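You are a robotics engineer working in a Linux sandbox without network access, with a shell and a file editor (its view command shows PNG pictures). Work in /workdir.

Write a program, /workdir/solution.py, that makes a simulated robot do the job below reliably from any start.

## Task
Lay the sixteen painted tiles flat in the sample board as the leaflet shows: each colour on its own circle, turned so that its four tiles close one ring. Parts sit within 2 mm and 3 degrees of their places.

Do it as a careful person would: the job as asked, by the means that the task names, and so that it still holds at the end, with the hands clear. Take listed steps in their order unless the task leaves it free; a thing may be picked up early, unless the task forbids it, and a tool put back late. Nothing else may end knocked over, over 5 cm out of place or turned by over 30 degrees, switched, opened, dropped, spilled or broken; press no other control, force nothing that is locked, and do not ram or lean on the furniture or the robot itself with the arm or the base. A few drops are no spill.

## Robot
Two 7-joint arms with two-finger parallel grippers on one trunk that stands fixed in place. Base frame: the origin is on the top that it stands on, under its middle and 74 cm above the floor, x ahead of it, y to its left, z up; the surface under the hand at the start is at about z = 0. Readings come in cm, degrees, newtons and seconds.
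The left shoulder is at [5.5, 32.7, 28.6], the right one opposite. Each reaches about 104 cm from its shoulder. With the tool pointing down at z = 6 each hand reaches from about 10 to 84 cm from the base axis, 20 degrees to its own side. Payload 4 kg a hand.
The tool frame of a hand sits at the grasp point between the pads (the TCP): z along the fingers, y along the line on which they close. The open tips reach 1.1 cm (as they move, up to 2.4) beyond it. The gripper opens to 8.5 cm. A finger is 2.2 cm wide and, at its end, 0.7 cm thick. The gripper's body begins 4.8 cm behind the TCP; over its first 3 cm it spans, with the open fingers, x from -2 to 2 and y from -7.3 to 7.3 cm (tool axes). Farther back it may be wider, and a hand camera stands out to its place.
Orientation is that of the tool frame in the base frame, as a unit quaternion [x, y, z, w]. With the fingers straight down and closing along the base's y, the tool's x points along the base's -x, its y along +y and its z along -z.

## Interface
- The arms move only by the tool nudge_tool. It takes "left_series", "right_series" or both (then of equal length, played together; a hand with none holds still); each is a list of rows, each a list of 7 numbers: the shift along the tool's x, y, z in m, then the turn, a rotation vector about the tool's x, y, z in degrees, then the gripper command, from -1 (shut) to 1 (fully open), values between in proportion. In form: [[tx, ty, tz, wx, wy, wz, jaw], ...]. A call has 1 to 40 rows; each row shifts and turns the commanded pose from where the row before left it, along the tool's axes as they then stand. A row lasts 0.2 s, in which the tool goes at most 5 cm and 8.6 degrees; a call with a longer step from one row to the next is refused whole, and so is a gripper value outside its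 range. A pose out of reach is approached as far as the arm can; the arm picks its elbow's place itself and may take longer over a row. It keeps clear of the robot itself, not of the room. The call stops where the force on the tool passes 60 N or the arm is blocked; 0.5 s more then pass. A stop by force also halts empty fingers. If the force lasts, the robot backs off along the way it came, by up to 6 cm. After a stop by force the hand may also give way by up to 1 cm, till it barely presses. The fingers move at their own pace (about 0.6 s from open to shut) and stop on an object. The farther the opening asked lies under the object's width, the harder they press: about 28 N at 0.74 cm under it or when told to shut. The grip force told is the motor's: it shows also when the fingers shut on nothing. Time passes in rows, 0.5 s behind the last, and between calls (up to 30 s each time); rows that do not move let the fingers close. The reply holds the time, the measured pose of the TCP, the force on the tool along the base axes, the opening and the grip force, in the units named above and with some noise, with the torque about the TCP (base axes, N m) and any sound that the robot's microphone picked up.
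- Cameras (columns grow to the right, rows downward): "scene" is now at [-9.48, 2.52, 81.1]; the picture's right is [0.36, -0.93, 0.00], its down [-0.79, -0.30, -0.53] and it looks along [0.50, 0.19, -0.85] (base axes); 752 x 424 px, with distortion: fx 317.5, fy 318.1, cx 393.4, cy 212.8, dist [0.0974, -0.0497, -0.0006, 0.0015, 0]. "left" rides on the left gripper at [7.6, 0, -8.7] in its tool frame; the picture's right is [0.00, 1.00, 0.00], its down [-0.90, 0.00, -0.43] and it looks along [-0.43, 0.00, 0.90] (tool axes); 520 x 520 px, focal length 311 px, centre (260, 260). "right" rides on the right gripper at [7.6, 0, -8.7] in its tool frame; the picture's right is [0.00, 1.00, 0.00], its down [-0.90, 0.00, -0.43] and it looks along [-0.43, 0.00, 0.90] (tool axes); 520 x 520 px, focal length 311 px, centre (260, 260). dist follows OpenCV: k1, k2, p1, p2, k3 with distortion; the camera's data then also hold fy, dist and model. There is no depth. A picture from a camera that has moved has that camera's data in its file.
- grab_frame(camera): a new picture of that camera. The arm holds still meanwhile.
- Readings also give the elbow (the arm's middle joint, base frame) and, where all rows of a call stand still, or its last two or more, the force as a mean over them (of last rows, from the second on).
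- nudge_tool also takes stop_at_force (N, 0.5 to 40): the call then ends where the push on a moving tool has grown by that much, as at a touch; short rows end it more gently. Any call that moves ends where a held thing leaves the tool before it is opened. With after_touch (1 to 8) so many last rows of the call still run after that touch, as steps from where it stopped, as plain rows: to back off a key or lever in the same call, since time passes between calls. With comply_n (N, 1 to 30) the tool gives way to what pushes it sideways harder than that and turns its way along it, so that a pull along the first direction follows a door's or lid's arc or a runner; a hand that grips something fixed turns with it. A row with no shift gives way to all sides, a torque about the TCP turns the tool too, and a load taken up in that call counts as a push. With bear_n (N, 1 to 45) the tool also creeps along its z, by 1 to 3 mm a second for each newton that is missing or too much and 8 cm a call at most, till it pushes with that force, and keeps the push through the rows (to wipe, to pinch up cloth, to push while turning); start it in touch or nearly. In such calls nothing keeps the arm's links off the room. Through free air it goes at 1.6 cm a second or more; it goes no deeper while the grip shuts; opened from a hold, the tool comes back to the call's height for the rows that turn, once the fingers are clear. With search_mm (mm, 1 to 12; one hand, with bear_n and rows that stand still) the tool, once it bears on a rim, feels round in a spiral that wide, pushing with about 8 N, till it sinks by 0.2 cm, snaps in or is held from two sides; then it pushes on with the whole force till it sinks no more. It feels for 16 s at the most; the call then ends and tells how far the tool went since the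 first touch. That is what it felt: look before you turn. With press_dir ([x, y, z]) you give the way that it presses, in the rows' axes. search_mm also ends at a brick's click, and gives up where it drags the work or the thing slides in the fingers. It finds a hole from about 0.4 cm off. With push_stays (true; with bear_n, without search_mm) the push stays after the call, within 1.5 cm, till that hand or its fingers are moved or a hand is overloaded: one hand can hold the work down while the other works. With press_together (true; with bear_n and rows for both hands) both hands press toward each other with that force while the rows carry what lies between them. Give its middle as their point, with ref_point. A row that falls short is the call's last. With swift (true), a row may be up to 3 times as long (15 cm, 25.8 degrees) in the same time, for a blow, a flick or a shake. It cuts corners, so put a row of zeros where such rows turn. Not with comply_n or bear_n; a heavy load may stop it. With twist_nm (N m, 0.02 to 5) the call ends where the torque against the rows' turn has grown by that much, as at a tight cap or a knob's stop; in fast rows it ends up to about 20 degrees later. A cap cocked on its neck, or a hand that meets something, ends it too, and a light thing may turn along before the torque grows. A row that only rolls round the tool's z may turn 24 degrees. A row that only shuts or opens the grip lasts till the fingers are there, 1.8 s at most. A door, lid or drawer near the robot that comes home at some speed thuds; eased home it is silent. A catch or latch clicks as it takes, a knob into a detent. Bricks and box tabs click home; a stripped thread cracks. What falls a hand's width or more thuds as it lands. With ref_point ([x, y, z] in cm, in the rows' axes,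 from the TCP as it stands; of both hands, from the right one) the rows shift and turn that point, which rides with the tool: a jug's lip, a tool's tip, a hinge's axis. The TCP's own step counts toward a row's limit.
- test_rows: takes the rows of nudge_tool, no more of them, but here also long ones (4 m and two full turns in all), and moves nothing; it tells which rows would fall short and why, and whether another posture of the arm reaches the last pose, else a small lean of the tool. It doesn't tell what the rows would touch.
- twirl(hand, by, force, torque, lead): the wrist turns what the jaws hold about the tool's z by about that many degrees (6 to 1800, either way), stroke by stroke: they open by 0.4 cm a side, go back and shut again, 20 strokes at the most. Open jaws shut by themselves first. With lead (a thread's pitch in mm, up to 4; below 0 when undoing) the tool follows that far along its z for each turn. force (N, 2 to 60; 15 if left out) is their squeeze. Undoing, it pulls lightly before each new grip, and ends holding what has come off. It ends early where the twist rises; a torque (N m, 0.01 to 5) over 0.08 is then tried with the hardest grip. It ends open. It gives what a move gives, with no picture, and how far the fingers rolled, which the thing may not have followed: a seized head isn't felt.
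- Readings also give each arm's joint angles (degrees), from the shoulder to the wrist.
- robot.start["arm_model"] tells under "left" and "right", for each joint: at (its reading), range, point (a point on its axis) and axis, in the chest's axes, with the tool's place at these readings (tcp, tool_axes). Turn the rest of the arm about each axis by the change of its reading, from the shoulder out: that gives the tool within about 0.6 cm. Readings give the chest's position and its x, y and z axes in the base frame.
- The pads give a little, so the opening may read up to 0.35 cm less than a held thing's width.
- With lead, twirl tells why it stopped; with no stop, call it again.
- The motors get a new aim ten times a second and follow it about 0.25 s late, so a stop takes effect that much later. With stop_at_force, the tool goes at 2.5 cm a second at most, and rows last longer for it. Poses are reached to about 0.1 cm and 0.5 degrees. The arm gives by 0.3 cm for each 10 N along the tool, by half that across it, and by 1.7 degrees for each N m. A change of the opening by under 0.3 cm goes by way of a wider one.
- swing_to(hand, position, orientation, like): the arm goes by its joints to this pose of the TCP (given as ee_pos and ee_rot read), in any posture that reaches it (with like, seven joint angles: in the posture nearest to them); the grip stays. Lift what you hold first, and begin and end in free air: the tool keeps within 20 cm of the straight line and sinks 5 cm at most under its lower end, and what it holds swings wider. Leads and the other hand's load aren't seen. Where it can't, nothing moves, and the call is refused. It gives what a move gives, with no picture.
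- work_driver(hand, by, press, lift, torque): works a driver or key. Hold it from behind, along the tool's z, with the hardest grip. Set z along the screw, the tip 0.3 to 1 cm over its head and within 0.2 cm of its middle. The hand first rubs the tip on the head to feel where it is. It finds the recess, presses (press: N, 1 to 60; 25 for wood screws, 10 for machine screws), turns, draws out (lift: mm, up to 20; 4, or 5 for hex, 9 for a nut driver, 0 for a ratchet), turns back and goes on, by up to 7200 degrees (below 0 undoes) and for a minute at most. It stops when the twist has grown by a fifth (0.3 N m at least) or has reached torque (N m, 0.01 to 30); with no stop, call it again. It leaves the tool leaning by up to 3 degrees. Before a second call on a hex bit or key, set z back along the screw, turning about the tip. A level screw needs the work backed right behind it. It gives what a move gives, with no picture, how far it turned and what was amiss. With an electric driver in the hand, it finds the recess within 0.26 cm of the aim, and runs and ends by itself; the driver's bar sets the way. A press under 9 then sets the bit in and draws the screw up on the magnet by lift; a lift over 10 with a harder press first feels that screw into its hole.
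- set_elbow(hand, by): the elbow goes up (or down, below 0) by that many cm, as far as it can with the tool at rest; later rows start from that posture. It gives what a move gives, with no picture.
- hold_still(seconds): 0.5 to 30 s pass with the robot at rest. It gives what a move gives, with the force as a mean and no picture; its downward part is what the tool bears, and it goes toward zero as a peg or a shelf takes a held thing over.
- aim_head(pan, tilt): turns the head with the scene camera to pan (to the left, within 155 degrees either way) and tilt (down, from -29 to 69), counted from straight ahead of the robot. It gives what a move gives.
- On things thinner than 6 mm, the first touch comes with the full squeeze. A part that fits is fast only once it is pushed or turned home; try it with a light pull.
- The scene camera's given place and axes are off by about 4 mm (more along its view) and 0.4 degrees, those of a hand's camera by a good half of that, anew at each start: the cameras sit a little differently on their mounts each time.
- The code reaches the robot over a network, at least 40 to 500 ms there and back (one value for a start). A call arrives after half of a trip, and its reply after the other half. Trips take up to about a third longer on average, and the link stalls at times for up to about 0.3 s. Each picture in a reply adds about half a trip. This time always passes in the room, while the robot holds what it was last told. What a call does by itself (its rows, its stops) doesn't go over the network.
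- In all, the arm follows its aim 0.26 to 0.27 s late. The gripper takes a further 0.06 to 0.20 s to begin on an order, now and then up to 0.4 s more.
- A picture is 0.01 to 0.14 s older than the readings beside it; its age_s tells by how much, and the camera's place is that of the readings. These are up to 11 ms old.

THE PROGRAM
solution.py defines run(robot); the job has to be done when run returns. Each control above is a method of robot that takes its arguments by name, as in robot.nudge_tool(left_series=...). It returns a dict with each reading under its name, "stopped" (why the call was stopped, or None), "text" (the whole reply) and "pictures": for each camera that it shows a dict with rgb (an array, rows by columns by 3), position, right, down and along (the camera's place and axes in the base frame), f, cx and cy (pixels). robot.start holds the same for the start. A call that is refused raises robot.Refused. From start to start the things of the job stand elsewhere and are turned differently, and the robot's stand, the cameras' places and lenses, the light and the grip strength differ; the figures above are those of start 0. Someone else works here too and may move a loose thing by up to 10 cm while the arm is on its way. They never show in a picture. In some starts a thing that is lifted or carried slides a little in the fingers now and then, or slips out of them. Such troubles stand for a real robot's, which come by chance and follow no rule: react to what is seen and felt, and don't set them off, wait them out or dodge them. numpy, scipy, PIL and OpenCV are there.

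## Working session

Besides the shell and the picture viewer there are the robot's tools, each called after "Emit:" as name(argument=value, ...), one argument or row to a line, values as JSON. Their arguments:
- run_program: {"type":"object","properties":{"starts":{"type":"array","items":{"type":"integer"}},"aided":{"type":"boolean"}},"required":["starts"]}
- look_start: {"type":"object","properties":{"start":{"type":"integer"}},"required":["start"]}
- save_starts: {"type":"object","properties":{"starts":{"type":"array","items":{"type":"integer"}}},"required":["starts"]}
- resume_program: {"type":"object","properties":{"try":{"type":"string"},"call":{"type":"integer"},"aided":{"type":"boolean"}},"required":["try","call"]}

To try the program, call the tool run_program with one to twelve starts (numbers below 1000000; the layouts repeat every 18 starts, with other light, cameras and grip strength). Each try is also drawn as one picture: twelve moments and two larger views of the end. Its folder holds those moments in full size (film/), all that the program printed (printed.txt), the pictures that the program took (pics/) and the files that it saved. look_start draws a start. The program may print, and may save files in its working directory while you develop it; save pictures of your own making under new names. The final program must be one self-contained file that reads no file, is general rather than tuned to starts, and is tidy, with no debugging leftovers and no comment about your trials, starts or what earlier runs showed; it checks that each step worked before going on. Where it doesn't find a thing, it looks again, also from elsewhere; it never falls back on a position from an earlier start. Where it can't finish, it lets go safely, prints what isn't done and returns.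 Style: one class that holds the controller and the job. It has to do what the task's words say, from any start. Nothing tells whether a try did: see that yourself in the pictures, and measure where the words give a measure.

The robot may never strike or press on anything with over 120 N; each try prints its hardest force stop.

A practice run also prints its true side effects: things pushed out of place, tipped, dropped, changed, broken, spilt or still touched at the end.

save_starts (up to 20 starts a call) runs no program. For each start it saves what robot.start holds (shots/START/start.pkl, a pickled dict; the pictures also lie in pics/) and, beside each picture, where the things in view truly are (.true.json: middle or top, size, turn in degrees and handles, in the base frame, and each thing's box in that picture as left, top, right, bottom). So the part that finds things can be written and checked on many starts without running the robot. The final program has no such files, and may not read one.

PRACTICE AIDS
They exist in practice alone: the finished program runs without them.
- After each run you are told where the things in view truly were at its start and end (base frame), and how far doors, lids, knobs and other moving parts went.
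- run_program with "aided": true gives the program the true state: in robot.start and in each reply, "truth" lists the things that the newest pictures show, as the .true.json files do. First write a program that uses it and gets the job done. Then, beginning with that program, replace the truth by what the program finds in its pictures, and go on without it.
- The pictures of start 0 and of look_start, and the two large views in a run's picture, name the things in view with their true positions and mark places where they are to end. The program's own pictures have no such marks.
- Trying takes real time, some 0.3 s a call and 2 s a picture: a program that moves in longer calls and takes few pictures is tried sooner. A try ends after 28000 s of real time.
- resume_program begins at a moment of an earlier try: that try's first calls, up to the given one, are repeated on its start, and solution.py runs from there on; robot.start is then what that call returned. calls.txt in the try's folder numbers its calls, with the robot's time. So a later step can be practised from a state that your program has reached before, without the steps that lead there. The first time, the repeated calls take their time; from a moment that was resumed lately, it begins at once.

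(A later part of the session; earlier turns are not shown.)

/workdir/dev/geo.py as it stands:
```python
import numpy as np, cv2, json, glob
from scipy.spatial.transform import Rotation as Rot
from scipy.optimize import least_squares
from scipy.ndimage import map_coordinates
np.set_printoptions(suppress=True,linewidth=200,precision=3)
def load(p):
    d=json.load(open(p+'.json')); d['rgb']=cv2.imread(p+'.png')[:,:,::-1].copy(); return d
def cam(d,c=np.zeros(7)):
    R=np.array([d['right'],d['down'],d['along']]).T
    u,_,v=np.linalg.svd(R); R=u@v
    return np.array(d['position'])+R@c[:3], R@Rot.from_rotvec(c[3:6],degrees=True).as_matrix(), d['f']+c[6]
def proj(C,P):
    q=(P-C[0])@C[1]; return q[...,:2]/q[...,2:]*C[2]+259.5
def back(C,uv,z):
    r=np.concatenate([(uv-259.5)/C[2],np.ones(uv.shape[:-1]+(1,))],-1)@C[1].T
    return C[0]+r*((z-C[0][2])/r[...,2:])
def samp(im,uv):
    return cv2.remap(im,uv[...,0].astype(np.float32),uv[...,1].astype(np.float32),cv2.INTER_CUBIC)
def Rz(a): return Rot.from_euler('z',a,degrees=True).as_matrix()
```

View /tmp/a.png

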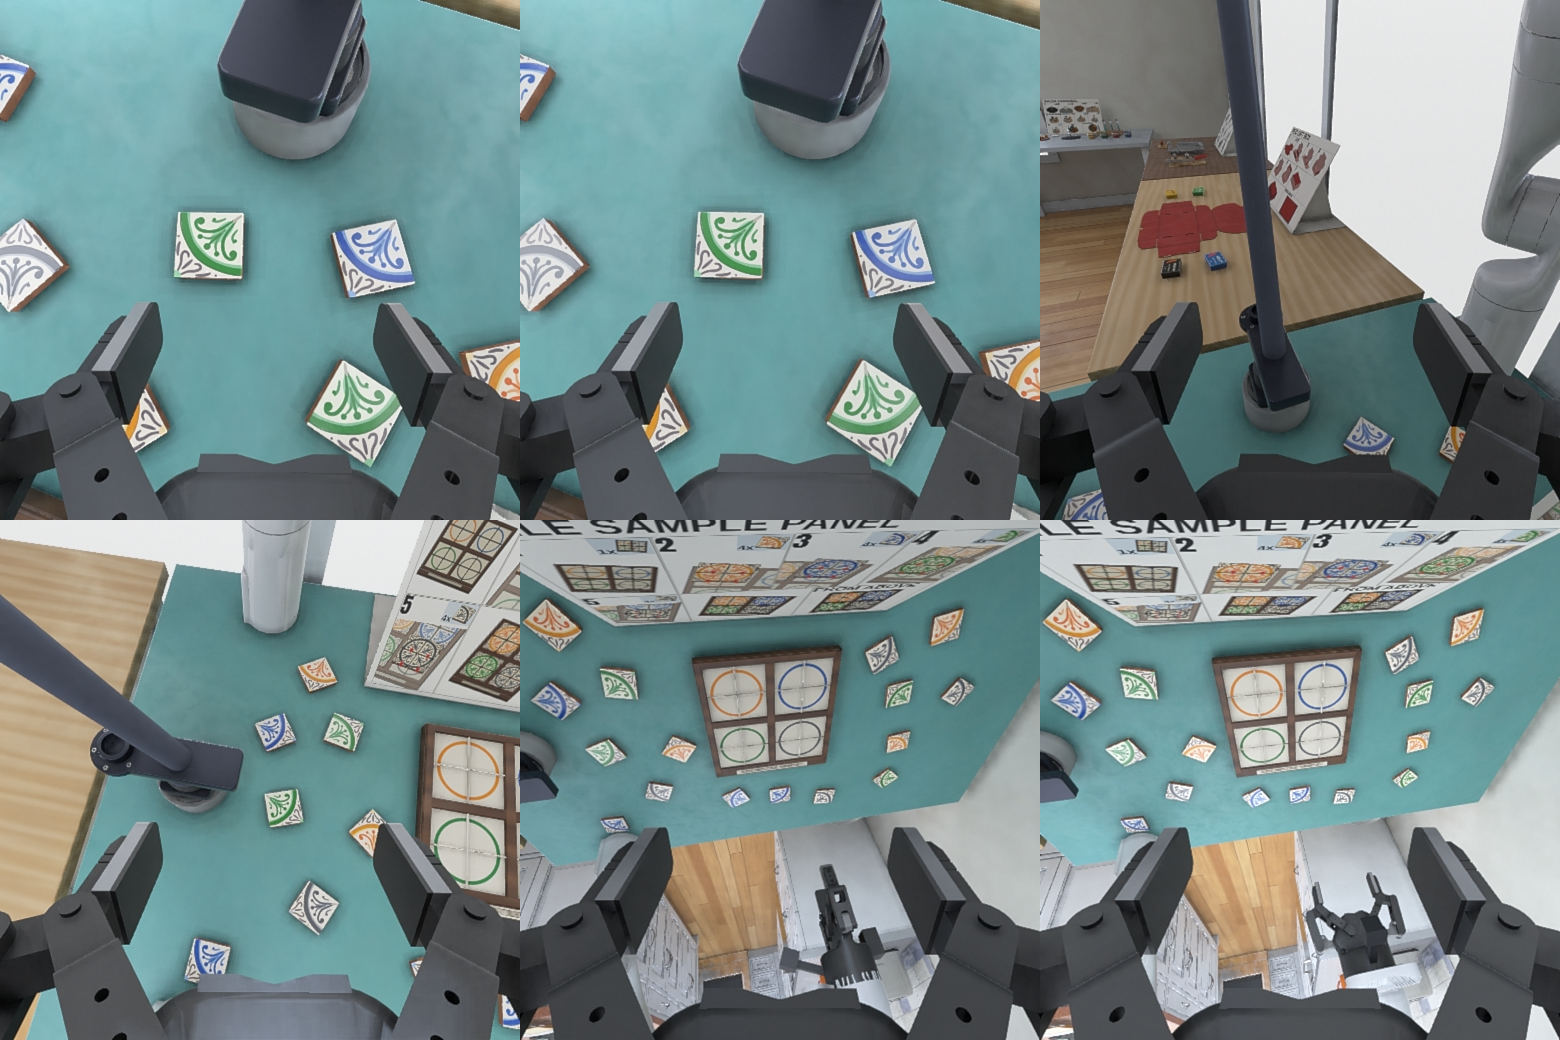

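View /tmp/b.png

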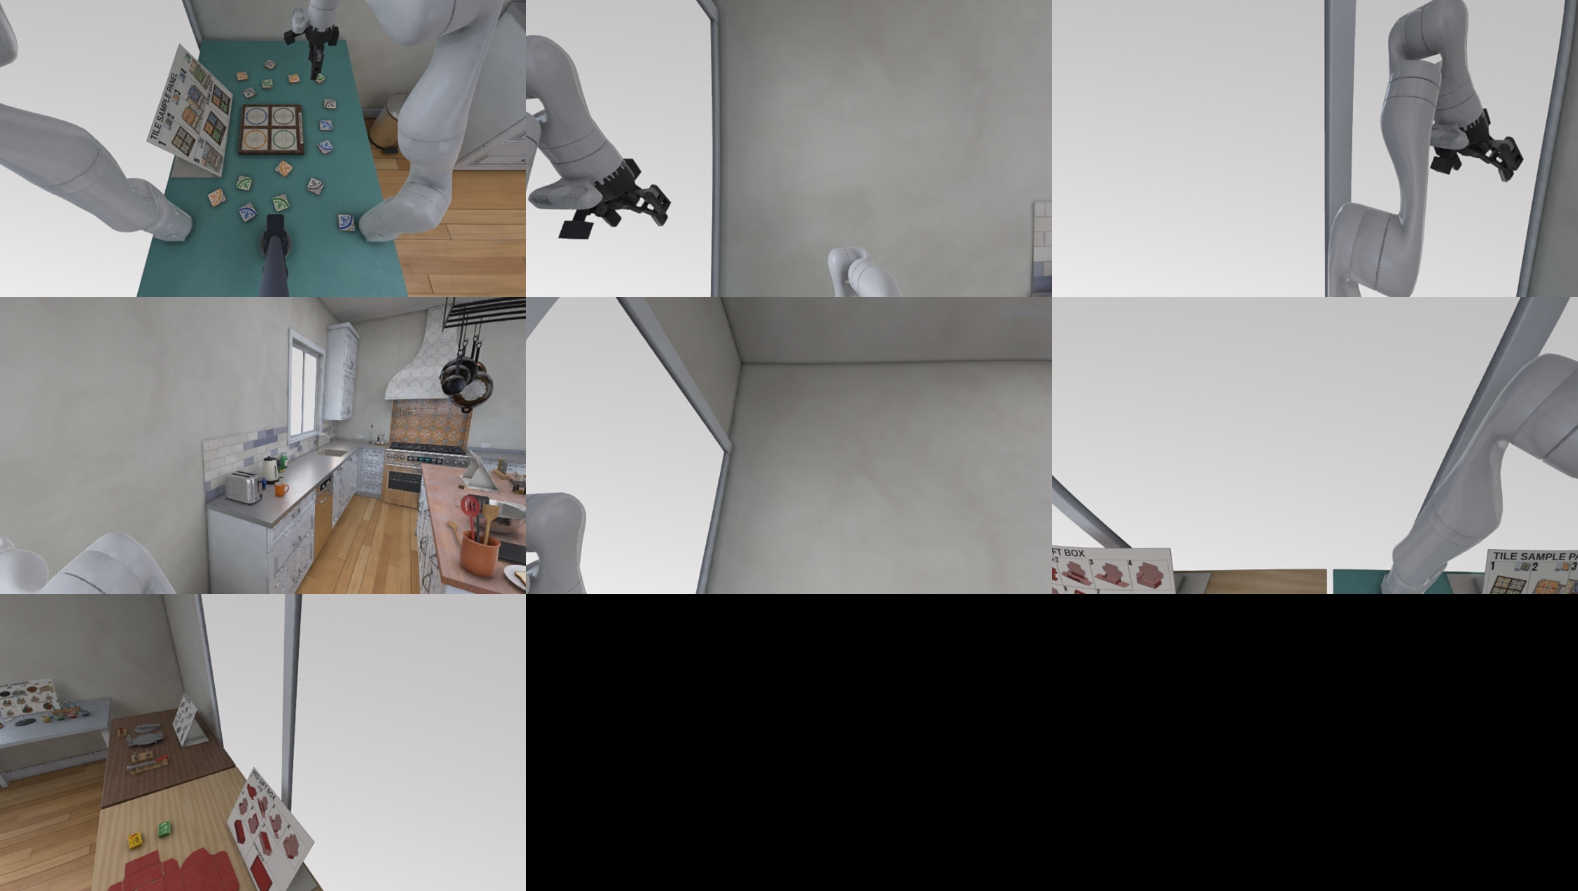

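```bash
cd /workdir; cat > /tmp/f.py <<'E'
import sys,pickle; sys.path.insert(0,'/workdir/dev')
from geo import *
x=np.load('/tmp/x.npy')
D={n:load(f'/workdir/runs/006_start0/pics/{n:03d}_right') for n in (2,7,10)}
def tri(obs):
    A=np.zeros((3,3));b=np.zeros(3)
    for n,uv in obs:
        C=cam(D[n],x); r=C[1]@np.r_[(np.array(uv)-259.5)/C[2],1]; r/=np.linalg.norm(r); M=np.eye(3)-np.outer(r,r); A+=M; b+=M@C[0]
    return np.linalg.solve(A,b)
print('bracket front -y',tri([(2,(219,60)),(7,(226,392)),(10,(237,268))]))
print('bracket front +y',tri([(2,(322,85)),(7,(271,380)),(10,(243,228))]))
print('pole foot',tri([(7,(234,352)),(10,(178,238))]))
print('rear knob',tri([(7,(211,318)),(10,(112,228))]))
# pole: planes from picture 7 and 10
for n,uvs in ((7,[(198,0),(216,170),(232,340)]),(10,[(0,105),(90,178),(170,235)])):
    C=cam(D[n],x)
    for uv in uvs:
        r=C[1]@np.r_[(np.array(uv)-259.5)/C[2],1]; t=-C[0][1]/r[1]; print(n,C[0]+t*r,t)
print('base',back(cam(D[2],x),np.array([[297,158.],[240,125],[350,125]]),0))
print('left base',back(cam(D[10],x),np.array([[272,113.],[246,100],[298,100]]),0))
print('table',back(cam(D[10],x),np.array([[177,44.],[392,76],[5,500]]),0))
print('leaflet',back(cam(D[10],x),np.array([[367,166.],[375,75],[519,188]]),0))
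st=pickle.load(open('/workdir/shots/0/start.pkl','rb'))
m=st['arm_model']['left']; at=np.array(m['at']); pt=np.array(m['point'])+[0,0,28.6]; ax=np.array(m['axis']); ax/=np.linalg.norm(ax,axis=1)[:,None]
def fk(q):
    R=np.eye(3); t=np.zeros(3); P=[];A=[]
    for i in range(7):
        P.append(R@pt[i]+t); A.append(R@ax[i])
        Ri=Rot.from_rotvec(ax[i]*(q[i]-at[i]),degrees=True).as_matrix()
        t=t+R@(pt[i]-Ri@pt[i]); R=R@Ri
    return R@(np.array(m['tcp'])+[0,0,28.6])+t,R@np.array(m['tool_axes']).T,np.array(P),np.array(A)
print(fk(np.zeros(7))); print(fk([-93.4, -7.1, -69.1, 84.7, -30.3, 96.3, -67.2])[2])
for s in range(18):
    st=pickle.load(open(f'/workdir/shots/{s}/start.pkl','rb')); print(s,st['left_joint angles'],st['left_elbow'],st['right_joint angles'],st['right_elbow'])
E
python3 /tmp/f.py
cat > /tmp/e.py <<'E'
import sys; sys.path.insert(0,'/workdir/dev')
from geo import *
x=np.load('/tmp/x.npy')
ps=[load(p[:-4]) for p in sorted(glob.glob('/workdir/runs/005_start0/pics/0*_right.png'))[1:9]]
T=[(27.2,-3.3,52),(36.9,-20.6,115),(21.2,11.8,-12),(59.8,-25.1,-6)]
out=[]
def tile(d,cx,cy,yaw):
    g=np.stack(np.meshgrid(np.arange(-3,3,0.015),np.arange(3,-3,-0.015)),-1)
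    P=np.dstack([g,np.full(g.shape[:2],0.9)])@Rz(yaw).T+[cx,cy,0]
    return samp(d['rgb'],proj(cam(d,x),P))
o=[tile(ps[i],*T[i//2]) for i in range(8)]
cv2.imwrite('/tmp/a.png',np.vstack([np.hstack(o[::2]),np.hstack(o[1::2])])[:,:,::-1])
E
python3 /tmp/e.py
```

```text
bracket front -y [ 7.213 -2.507 11.745]
bracket front +y [ 7.265  2.5   12.06 ]
pole foot [-0.514  0.142 10.207]
rear knob [-8.511 -0.803 10.596]
7 [-6.614  0.    49.376] 28.446070945512645
7 [-3.785  0.    34.612] 33.62055643737522
7 [-0.859  0.    12.194] 42.588298993710175
10 [-5.041  0.    31.996] 17.540705058346976
10 [-4.11  0.   24.12] 25.119958419213493
10 [-1.1    0.    11.567] 37.12615243062918
base [[ 4.415  1.979  0.   ]
 [ 3.245 -3.449  0.   ]
 [ 0.101  5.173  0.   ]]
left base [[ 6.794 28.621  0.   ]
 [ 1.742 30.51   0.   ]
 [10.92  32.139  0.   ]]
table [[-13.549  40.658   0.   ]
 [ 27.092  40.33    0.   ]
 [-17.381 -35.742   0.   ]]
leaflet [[24.307 21.068  0.   ]
 [24.011 40.012  0.   ]
 [49.296 21.408  0.   ]]
(array([  6.004,  32.876, 133.074]), array([[-1.,  0.,  0.],
       [-0., -1.,  0.],
       [ 0.,  0.,  1.]]), array([[  6.   ,  33.   ,  15.77 ],
       [  6.003,  33.541,  28.6  ],
       [  5.998,  34.177,  49.641],
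       [  5.997,  33.543,  70.684],
       [  6.001,  32.91 ,  91.533],
       [  6.004,  32.882, 102.124],
       [  6.   ,  32.873, 118.864]]), array([[ 0.,  0., -1.],
       [-0.,  1.,  0.],
       [-0.,  0.,  1.],
       [-0.,  1., -0.],
       [ 0., -0.,  1.],
       [-0.,  1., -0.],
       [ 0.,  0.,  1.]]))
[[ 6.    33.    15.77 ]
 [ 5.46  32.971 28.6  ]
 [ 4.979 30.332 49.479]
 [ 5.394 27.161 70.287]
 [24.591 34.841 73.036]
 [34.22  39.008 74.48 ]
 [37.115 32.993 59.129]]
0 [-117.9, -31.0, -84.3, 112.1, -32.2, 74.0, -135.6] [15.36, 12.54, 64.22] [-9.9, 17.4, -45.4, 85.5, 12.4, 82.3, 144.1] [17.72, -35.82, 69.01]
1 [-106.8, -38.2, -77.3, 92.8, -37.3, 95.4, -151.4] [12.73, 7.31, 61.19] [5.9, 23.8, -32.4, 91.6, 13.5, 68.4, 138.9] [22.84, -31.8, 67.04]
2 [20.5, 18.9, 55.8, 91.2, -15.9, 78.3, -142.9] [19.42, 28.85, 68.18] [46.8, 20.9, 0.0, 73.8, 0.0, 85.3, 133.1] [16.9, -22.22, 68.12]
3 [-137.2, -53.3, -83.2, 91.0, -53.0, 94.8, -127.9] [30.54, 9.03, 53.24] [-28.7, 26.4, -55.3, 92.3, 22.4, 73.2, 149.7] [21.69, -42.35, 66.34]
4 [-102.1, -33.1, -66.5, 90.1, -30.9, 102.4, -147.8] [10.12, 10.02, 63.49] [-10.7, 19.6, -46.1, 93.5, 14.6, 73.1, 142.0] [19.12, -36.44, 68.39]
5 [-121.1, -43.6, -73.4, 112.1, -41.6, 84.8, -121.9] [20.51, 7.13, 58.71] [-26.4, 32.2, -67.2, 80.8, 29.6, 86.0, 140.6] [25.22, -43.58, 64.51]
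6 [-137.2, -47.4, -85.1, 85.5, -47.7, 96.6, -132.7] [28.27, 10.56, 56.84] [-19.7, 30.8, -56.3, 83.0, 25.6, 79.8, 142.7] [25.45, -40.95, 64.88]
7 [-95.6, -23.3, -74.8, 90.0, -22.6, 95.8, -160.3] [6.76, 15.83, 66.98] [-39.6, 34.7, -63.5, 91.1, 31.9, 74.3, 151.3] [23.72, -48.85, 63.59]
8 [-94.1, -20.5, -77.1, 90.0, -20.1, 94.4, -163.8] [6.06, 17.31, 67.6] [-30.4, 33.1, -69.1, 86.4, 31.0, 81.8, 139.9] [25.09, -45.28, 64.35]
9 [29.1, 29.9, 46.2, 87.2, -22.2, 72.3, -160.0] [24.82, 23.01, 64.68] [-10.1, 18.2, -44.8, 90.9, 13.1, 76.3, 143.6] [18.38, -35.96, 68.63]
10 [-93.9, -20.1, -77.5, 90.0, -19.7, 94.2, -164.3] [6.1, 17.95, 67.87] [-35.5, 34.2, -77.2, 84.7, 33.3, 87.3, 139.0] [24.15, -47.28, 63.44]
11 [-93.7, -19.9, -77.7, 90.0, -19.5, 94.0, -164.6] [5.9, 17.9, 68.14] [-39.8, 39.4, -83.1, 92.0, 39.3, 84.0, 133.8] [25.15, -50.7, 61.55]
12 [-93.7, -19.6, -77.9, 90.0, -19.3, 93.9, -164.9] [6.09, 18.19, 67.87] [-43.5, 35.0, -84.2, 88.1, 34.9, 88.2, 139.3] [22.59, -50.08, 63.26]
13 [-121.0, -43.4, -73.6, 112.1, -41.5, 84.6, -122.1] [20.09, 7.21, 58.67] [-31.2, 21.6, -72.1, 88.5, 20.6, 84.9, 138.4] [18.0, -41.6, 67.94]
14 [-102.1, -33.1, -66.5, 90.1, -30.9, 102.4, -147.8] [9.87, 9.74, 63.37] [-27.2, 30.8, -64.1, 84.2, 27.7, 82.2, 142.6] [24.21, -43.45, 65.29]
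15 [117.3, -43.6, 70.8, 96.2, 41.2, 98.4, 134.2] [19.49, 58.06, 59.62] [43.4, 22.4, -3.2, 88.4, 1.3, 69.3, 133.2] [17.84, -22.54, 67.54]
16 [-94.1, -20.5, -77.1, 90.0, -20.1, 94.4, -163.8] [6.13, 17.71, 67.89] [-21.9, 33.1, -62.0, 82.9, 29.2, 81.2, 139.5] [26.79, -41.79, 64.02]
17 [-102.1, -33.1, -66.5, 90.1, -30.9, 102.4, -147.8] [10.04, 9.82, 63.62] [-22.4, 32.8, -62.2, 82.8, 29.0, 81.5, 139.9] [26.34, -42.39, 64.16]
```

View /tmp/a.png

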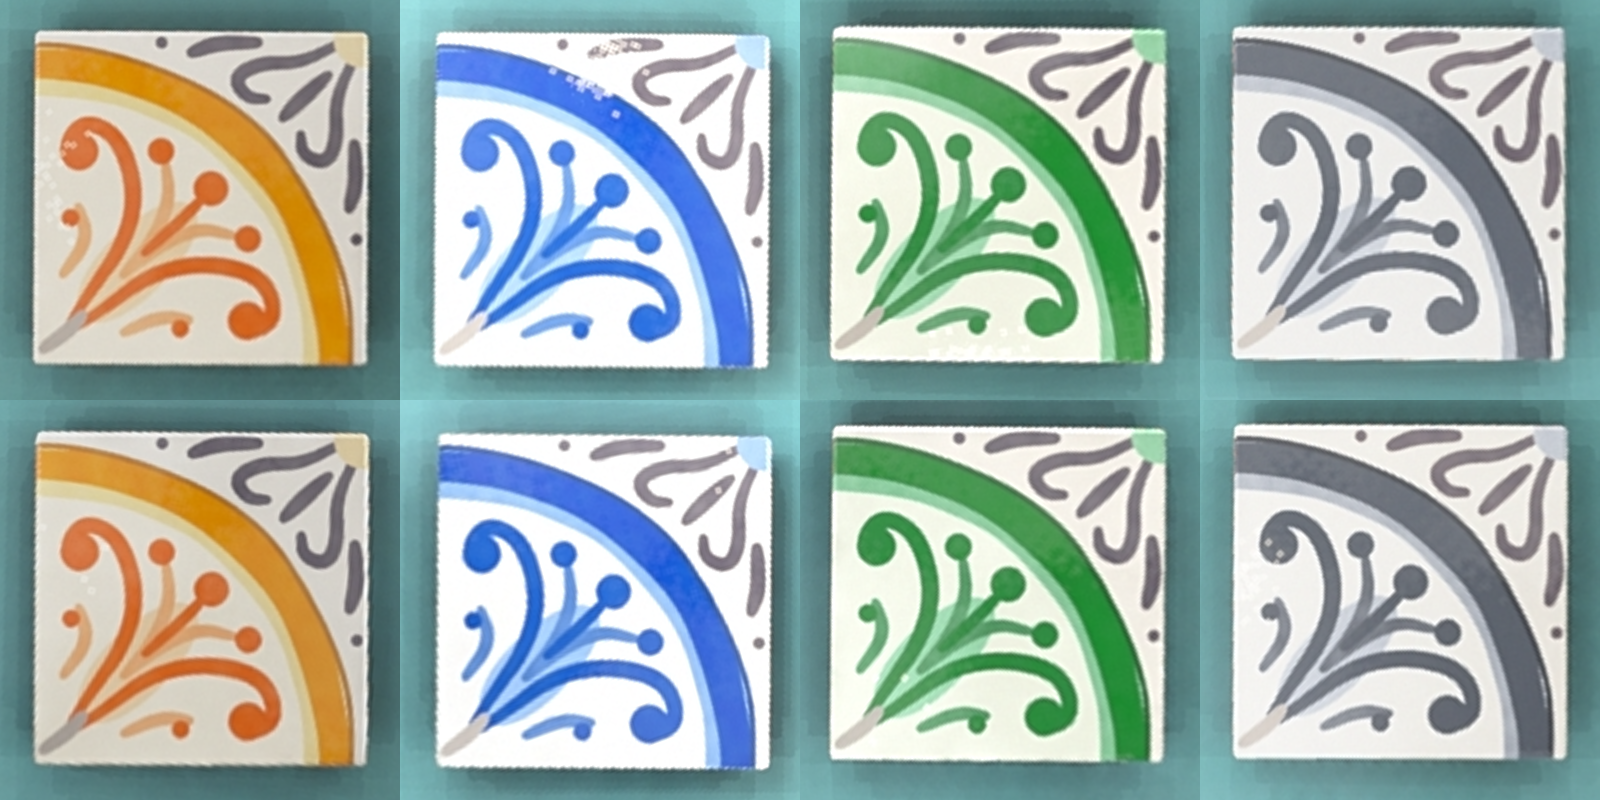

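```bash
cd /workdir; cat > dev/mktemplate.py <<'E'
import sys; sys.path.insert(0,'/workdir/dev')
from geo import *
x=np.load('/tmp/x.npy')
ps=[load(p[:-4]) for p in sorted(glob.glob('/workdir/runs/005_start0/pics/0*_right.png'))[1:9]]
T=[(27.2,-3.3,52),(36.9,-20.6,115),(21.2,11.8,-12),(59.8,-25.1,-6)]
def pts(t,g): return np.concatenate([g,np.full(g.shape[:-1]+(1,),0.)],-1)@Rz(t[2]).T+[t[0],t[1],t[3]]
inks=[]
for i,d in enumerate(ps):
    t=np.r_[T[i//2],0.9]; C=cam(d,x); im=d['rgb'].astype(np.float32)[:,:,0]
    for it in range(4):
        E=[];N=[]
        for k in range(4):
            n=Rz(90*k)[:2,0]; a=Rz(90*k)[:2,1]
            s=np.linspace(-2.2,2.2,45); o=np.linspace(2.35,2.65,61)
            g=s[:,None,None]*a+o[None,:,None]*n; uv=proj(C,pts(t,g)); v=samp(im,uv)
            gr=-np.gradient(cv2.GaussianBlur(v,(0,0),2),axis=1); j=gr.argmax(1); r=np.arange(45)
            ok=v[r,np.maximum(j-12,0)]>0.8*np.percentile(v[:,10],80)
            E.append(uv[r,j][ok]); N.append(np.tile(n,(ok.sum(),1)))
        E=np.vstack(E);N=np.vstack(N)
        def res(u):
            P=(back(C,E,0.9)-[u[0],u[1],0])@Rz(u[2]); return (P[:,:2]*N).sum(1)-u[3]
        u=least_squares(res,np.r_[t[:3],2.5],loss='soft_l1',f_scale=0.01).x; t[:3]=u[:3]
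    print(u)
    g=np.stack(np.meshgrid(*[(np.arange(125)-62)*0.04]*2,indexing='ij'),-1)
    p=samp(d['rgb'].astype(np.float32),proj(C,pts(t,g))); w=np.percentile(p.reshape(-1,3),80,axis=0)
    ink=1-(p/w).min(2); ink/=np.percentile(ink,90); inks.append(ink)
m=np.mean(inks,0); print('asym',abs(m-m.T)[5:-5,5:-5].mean()); m=(m+m.T)/2
np.save('/workdir/dev/ink.npy',m)
v=cv2.resize(np.clip(255-220*m,0,255).astype(np.uint8),None,fx=8,fy=8,interpolation=cv2.INTER_CUBIC).T[::-1].copy()
v=cv2.cvtColor(v,cv2.COLOR_GRAY2BGR)
for k in range(0,1000,100): v[k,::4]=(0,0,255); v[::4,k]=(0,0,255)
cv2.imwrite('/tmp/a.png',v)
E
python3 dev/mktemplate.py; cp /tmp/x.npy dev/x0.npy
cat >> /tmp/f.py <<'E'
print('----')
q0=np.array([-111.2,-23.3,-71.5,79.4,-23.1,106.8,-145.9]); q1=np.array([-93.4,-7.1,-69.1,84.7,-30.3,96.3,-67.2])
for t in np.arange(1,4,0.25):
    p,R,_,_=fk(q0+t*(q1-q0)); print(t,p,Rot.from_matrix(R@(Rz(90)@Rot.from_euler('y',70,degrees=True).as_matrix()@np.diag([-1,1,-1.])).T).magnitude()*57.3)
E
python3 /tmp/f.py | sed -n '/----/,$p'
```

```text
[27.175 -3.272 51.684  2.499]
[27.19  -3.271 51.645  2.497]
[ 36.887 -20.582 114.563   2.501]
[ 36.892 -20.545 114.555   2.499]
[ 21.184  11.893 -12.476   2.501]
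[ 21.182  11.905 -12.458   2.502]
[ 59.782 -24.994  -6.136   2.493]
[ 59.811 -24.971  -6.226   2.504]
asym 0.07315554
----
1.0 [39.562 27.89  46.094] 172.23179466925436
1.25 [40.225 26.377 46.341] 151.13712037243863
1.5 [40.851 24.794 46.552] 130.0632866878018
1.75 [41.436 23.144 46.71 ] 109.16237424097886
2.0 [41.978 21.428 46.794] 88.5506551323971
2.25 [42.47  19.643 46.782] 68.32179437382123
2.5 [42.905 17.783 46.651] 48.55683570916957
2.75 [43.269 15.837 46.378] 29.343299766393297
3.0 [43.545 13.795 45.941] 10.949127789907253
3.25 [43.707 11.647 45.321] 8.4637444219755
3.5 [43.723  9.386 44.499] 25.524500214425398
3.75 [43.554  7.008 43.463] 42.372453941168004
```

View /tmp/a.png

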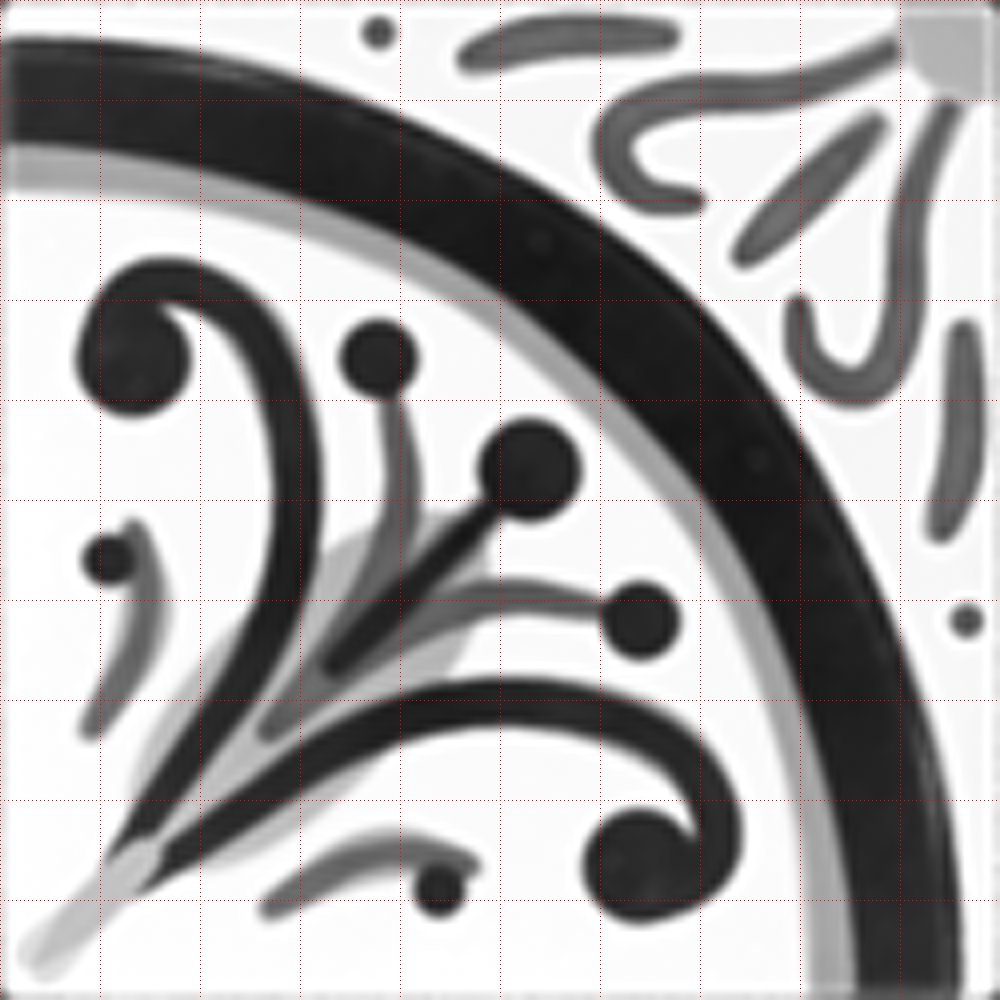

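```bash
cd /workdir; sed -i 's/; m=(m+m.T)\/2/; np.save("\/tmp\/inks.npy",np.array(inks))/' dev/mktemplate.py; python3 dev/mktemplate.py >/dev/null; cat > dev/fitstrokes.py <<'E'
import numpy as np, cv2
from scipy.optimize import least_squares
from scipy.ndimage import gaussian_filter, shift
m=np.load('/workdir/dev/ink.npy')
from scipy.optimize import minimize
r=minimize(lambda d:((shift(m,(d[0],-d[0]),order=3)-shift(m,(d[0],-d[0]),order=3).T)[6:-6,6:-6]**2).mean(),[0.],method='Nelder-Mead',options=dict(initial_simplex=[[0],[0.5]])); print(r.x*0.04,np.sqrt(r.fun))
ms=shift(m,(r.x[0],-r.x[0]),order=3,mode='nearest'); d=ms-ms.T; ms=(ms+ms.T)/2
S=[(1,.12,(0.72,0.88),(1.25,1.7),(1.48,2.5),(1.3,3.3),(0.85,3.58),(0.55,3.3)),
(1,.28,(0.66,3.2)),(1,.19,(1.9,3.2)),(1,.25,(2.65,2.65)),(1,.13,(0.55,2.2)),(0.7,.09,(1.9,4.84)),
(1,.08,(1.67,1.67),(2.5,2.5)),
(0.65,.09,(1.35,1.35),(1.85,2.0),(2.02,2.5),(1.96,3.0)),
(0.6,.08,(0.45,1.35),(0.75,1.95),(0.66,2.32)),
(0.3,.36,(1.05,1.05),(2.05,2.05)),
(0.3,.1,(0.2,0.2),(0.7,0.7)),
(0.65,.1,(2.38,4.7),(2.85,4.83),(3.32,4.82)),
(0.65,.09,(4.42,4.74),(3.9,4.55),(3.3,4.5),(3.07,4.2),(3.45,4.0)),
(0.65,.1,(3.75,3.75),(4.35,4.35)),
(0.35,.4,(4.9,4.9))]
from scipy.interpolate import make_interp_spline
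g=np.stack(np.meshgrid(*[(np.arange(125)+.5)*0.04]*2,indexing='ij'),-1)
def unpack(x):
    out=[];i=5
    for s in S:
        n=2*len(s)-2; out.append((x[i],x[i+1],x[i+2:i+n].reshape(-1,2))); i+=n
    return x[:5],out
def draw(x):
    b,ss=unpack(x); r=np.hypot(g[...,0],g[...,1]); soft=lambda d:np.clip(d/0.08+0.5,0,1)
    ink=np.maximum(b[3]*soft(r-b[0]),b[4]*soft(r-b[1]))*soft(b[2]-r)
    from scipy.spatial import cKDTree
    for w,h,p in ss:
        if len(p)>1: p=make_interp_spline(np.linspace(0,1,len(p)),p,k=min(3,len(p)-1))(np.linspace(0,1,80))
        ink=np.maximum(ink,w*soft(h-cKDTree(p).query(g,distance_upper_bound=0.7)[0]))
    return np.maximum(ink,ink.T)
x=np.r_[4.05,4.29,4.82,0.37,1.0,np.concatenate([np.r_[s[0],s[1],np.ravel(s[2:])] for s in S])]
x0=x.copy()
r=least_squares(lambda x:np.r_[(gaussian_filter(draw(x),0.7)-ms)[3:-3,3:-3].ravel(),0.5*(x-x0)],x,diff_step=2e-3,max_nfev=12)
x=np.round(r.x,2); b,ss=unpack(x); print(b)
for w,h,p in ss: print('    (%.2f, %.2f, %s),'%(w,h,[tuple(float(v) for v in q) for q in p]))
t=gaussian_filter(draw(x),0.7); print(np.corrcoef(t[3:-3,3:-3].ravel(),ms[3:-3,3:-3].ravel())[0,1])
cv2.imwrite('/tmp/a.png',cv2.resize(np.clip(np.hstack([255-220*t,128+128*(t-ms),128+128*d]),0,255).astype(np.uint8),None,fx=3,fy=3))
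E
python3 dev/fitstrokes.py
```

```text
[0.00015137] 0.12605640187972822
[4.1  4.27 4.87 0.4  0.99]
    (0.99, 0.12, [(0.73, 0.9), (1.3, 1.76), (1.49, 2.47), (1.31, 3.29), (0.81, 3.58), (0.54, 3.18)]),
    (0.99, 0.29, [(0.67, 3.2)]),
    (1.03, 0.20, [(1.9, 3.2)]),
    (1.03, 0.26, [(2.64, 2.64)]),
    (1.05, 0.13, [(0.55, 2.2)]),
    (0.93, 0.08, [(1.89, 4.84)]),
    (1.01, 0.10, [(1.72, 1.72), (2.46, 2.46)]),
    (0.78, 0.09, [(1.37, 1.35), (1.84, 2.05), (2.01, 2.49), (1.97, 2.92)]),
    (0.72, 0.09, [(0.48, 1.39), (0.72, 1.89), (0.66, 2.3)]),
    (0.30, 0.42, [(1.16, 1.16), (2.1, 2.1)]),
    (0.25, 0.14, [(0.17, 0.17), (0.91, 0.91)]),
    (0.74, 0.10, [(2.39, 4.72), (2.72, 4.8), (3.3, 4.83)]),
    (0.77, 0.09, [(4.41, 4.73), (3.73, 4.53), (3.21, 4.47), (3.07, 4.19), (3.43, 3.99)]),
    (0.75, 0.11, [(3.76, 3.76), (4.33, 4.33)]),
    (0.35, 0.42, [(4.9, 4.9)]),
0.9760667631513426
```

View /tmp/a.png

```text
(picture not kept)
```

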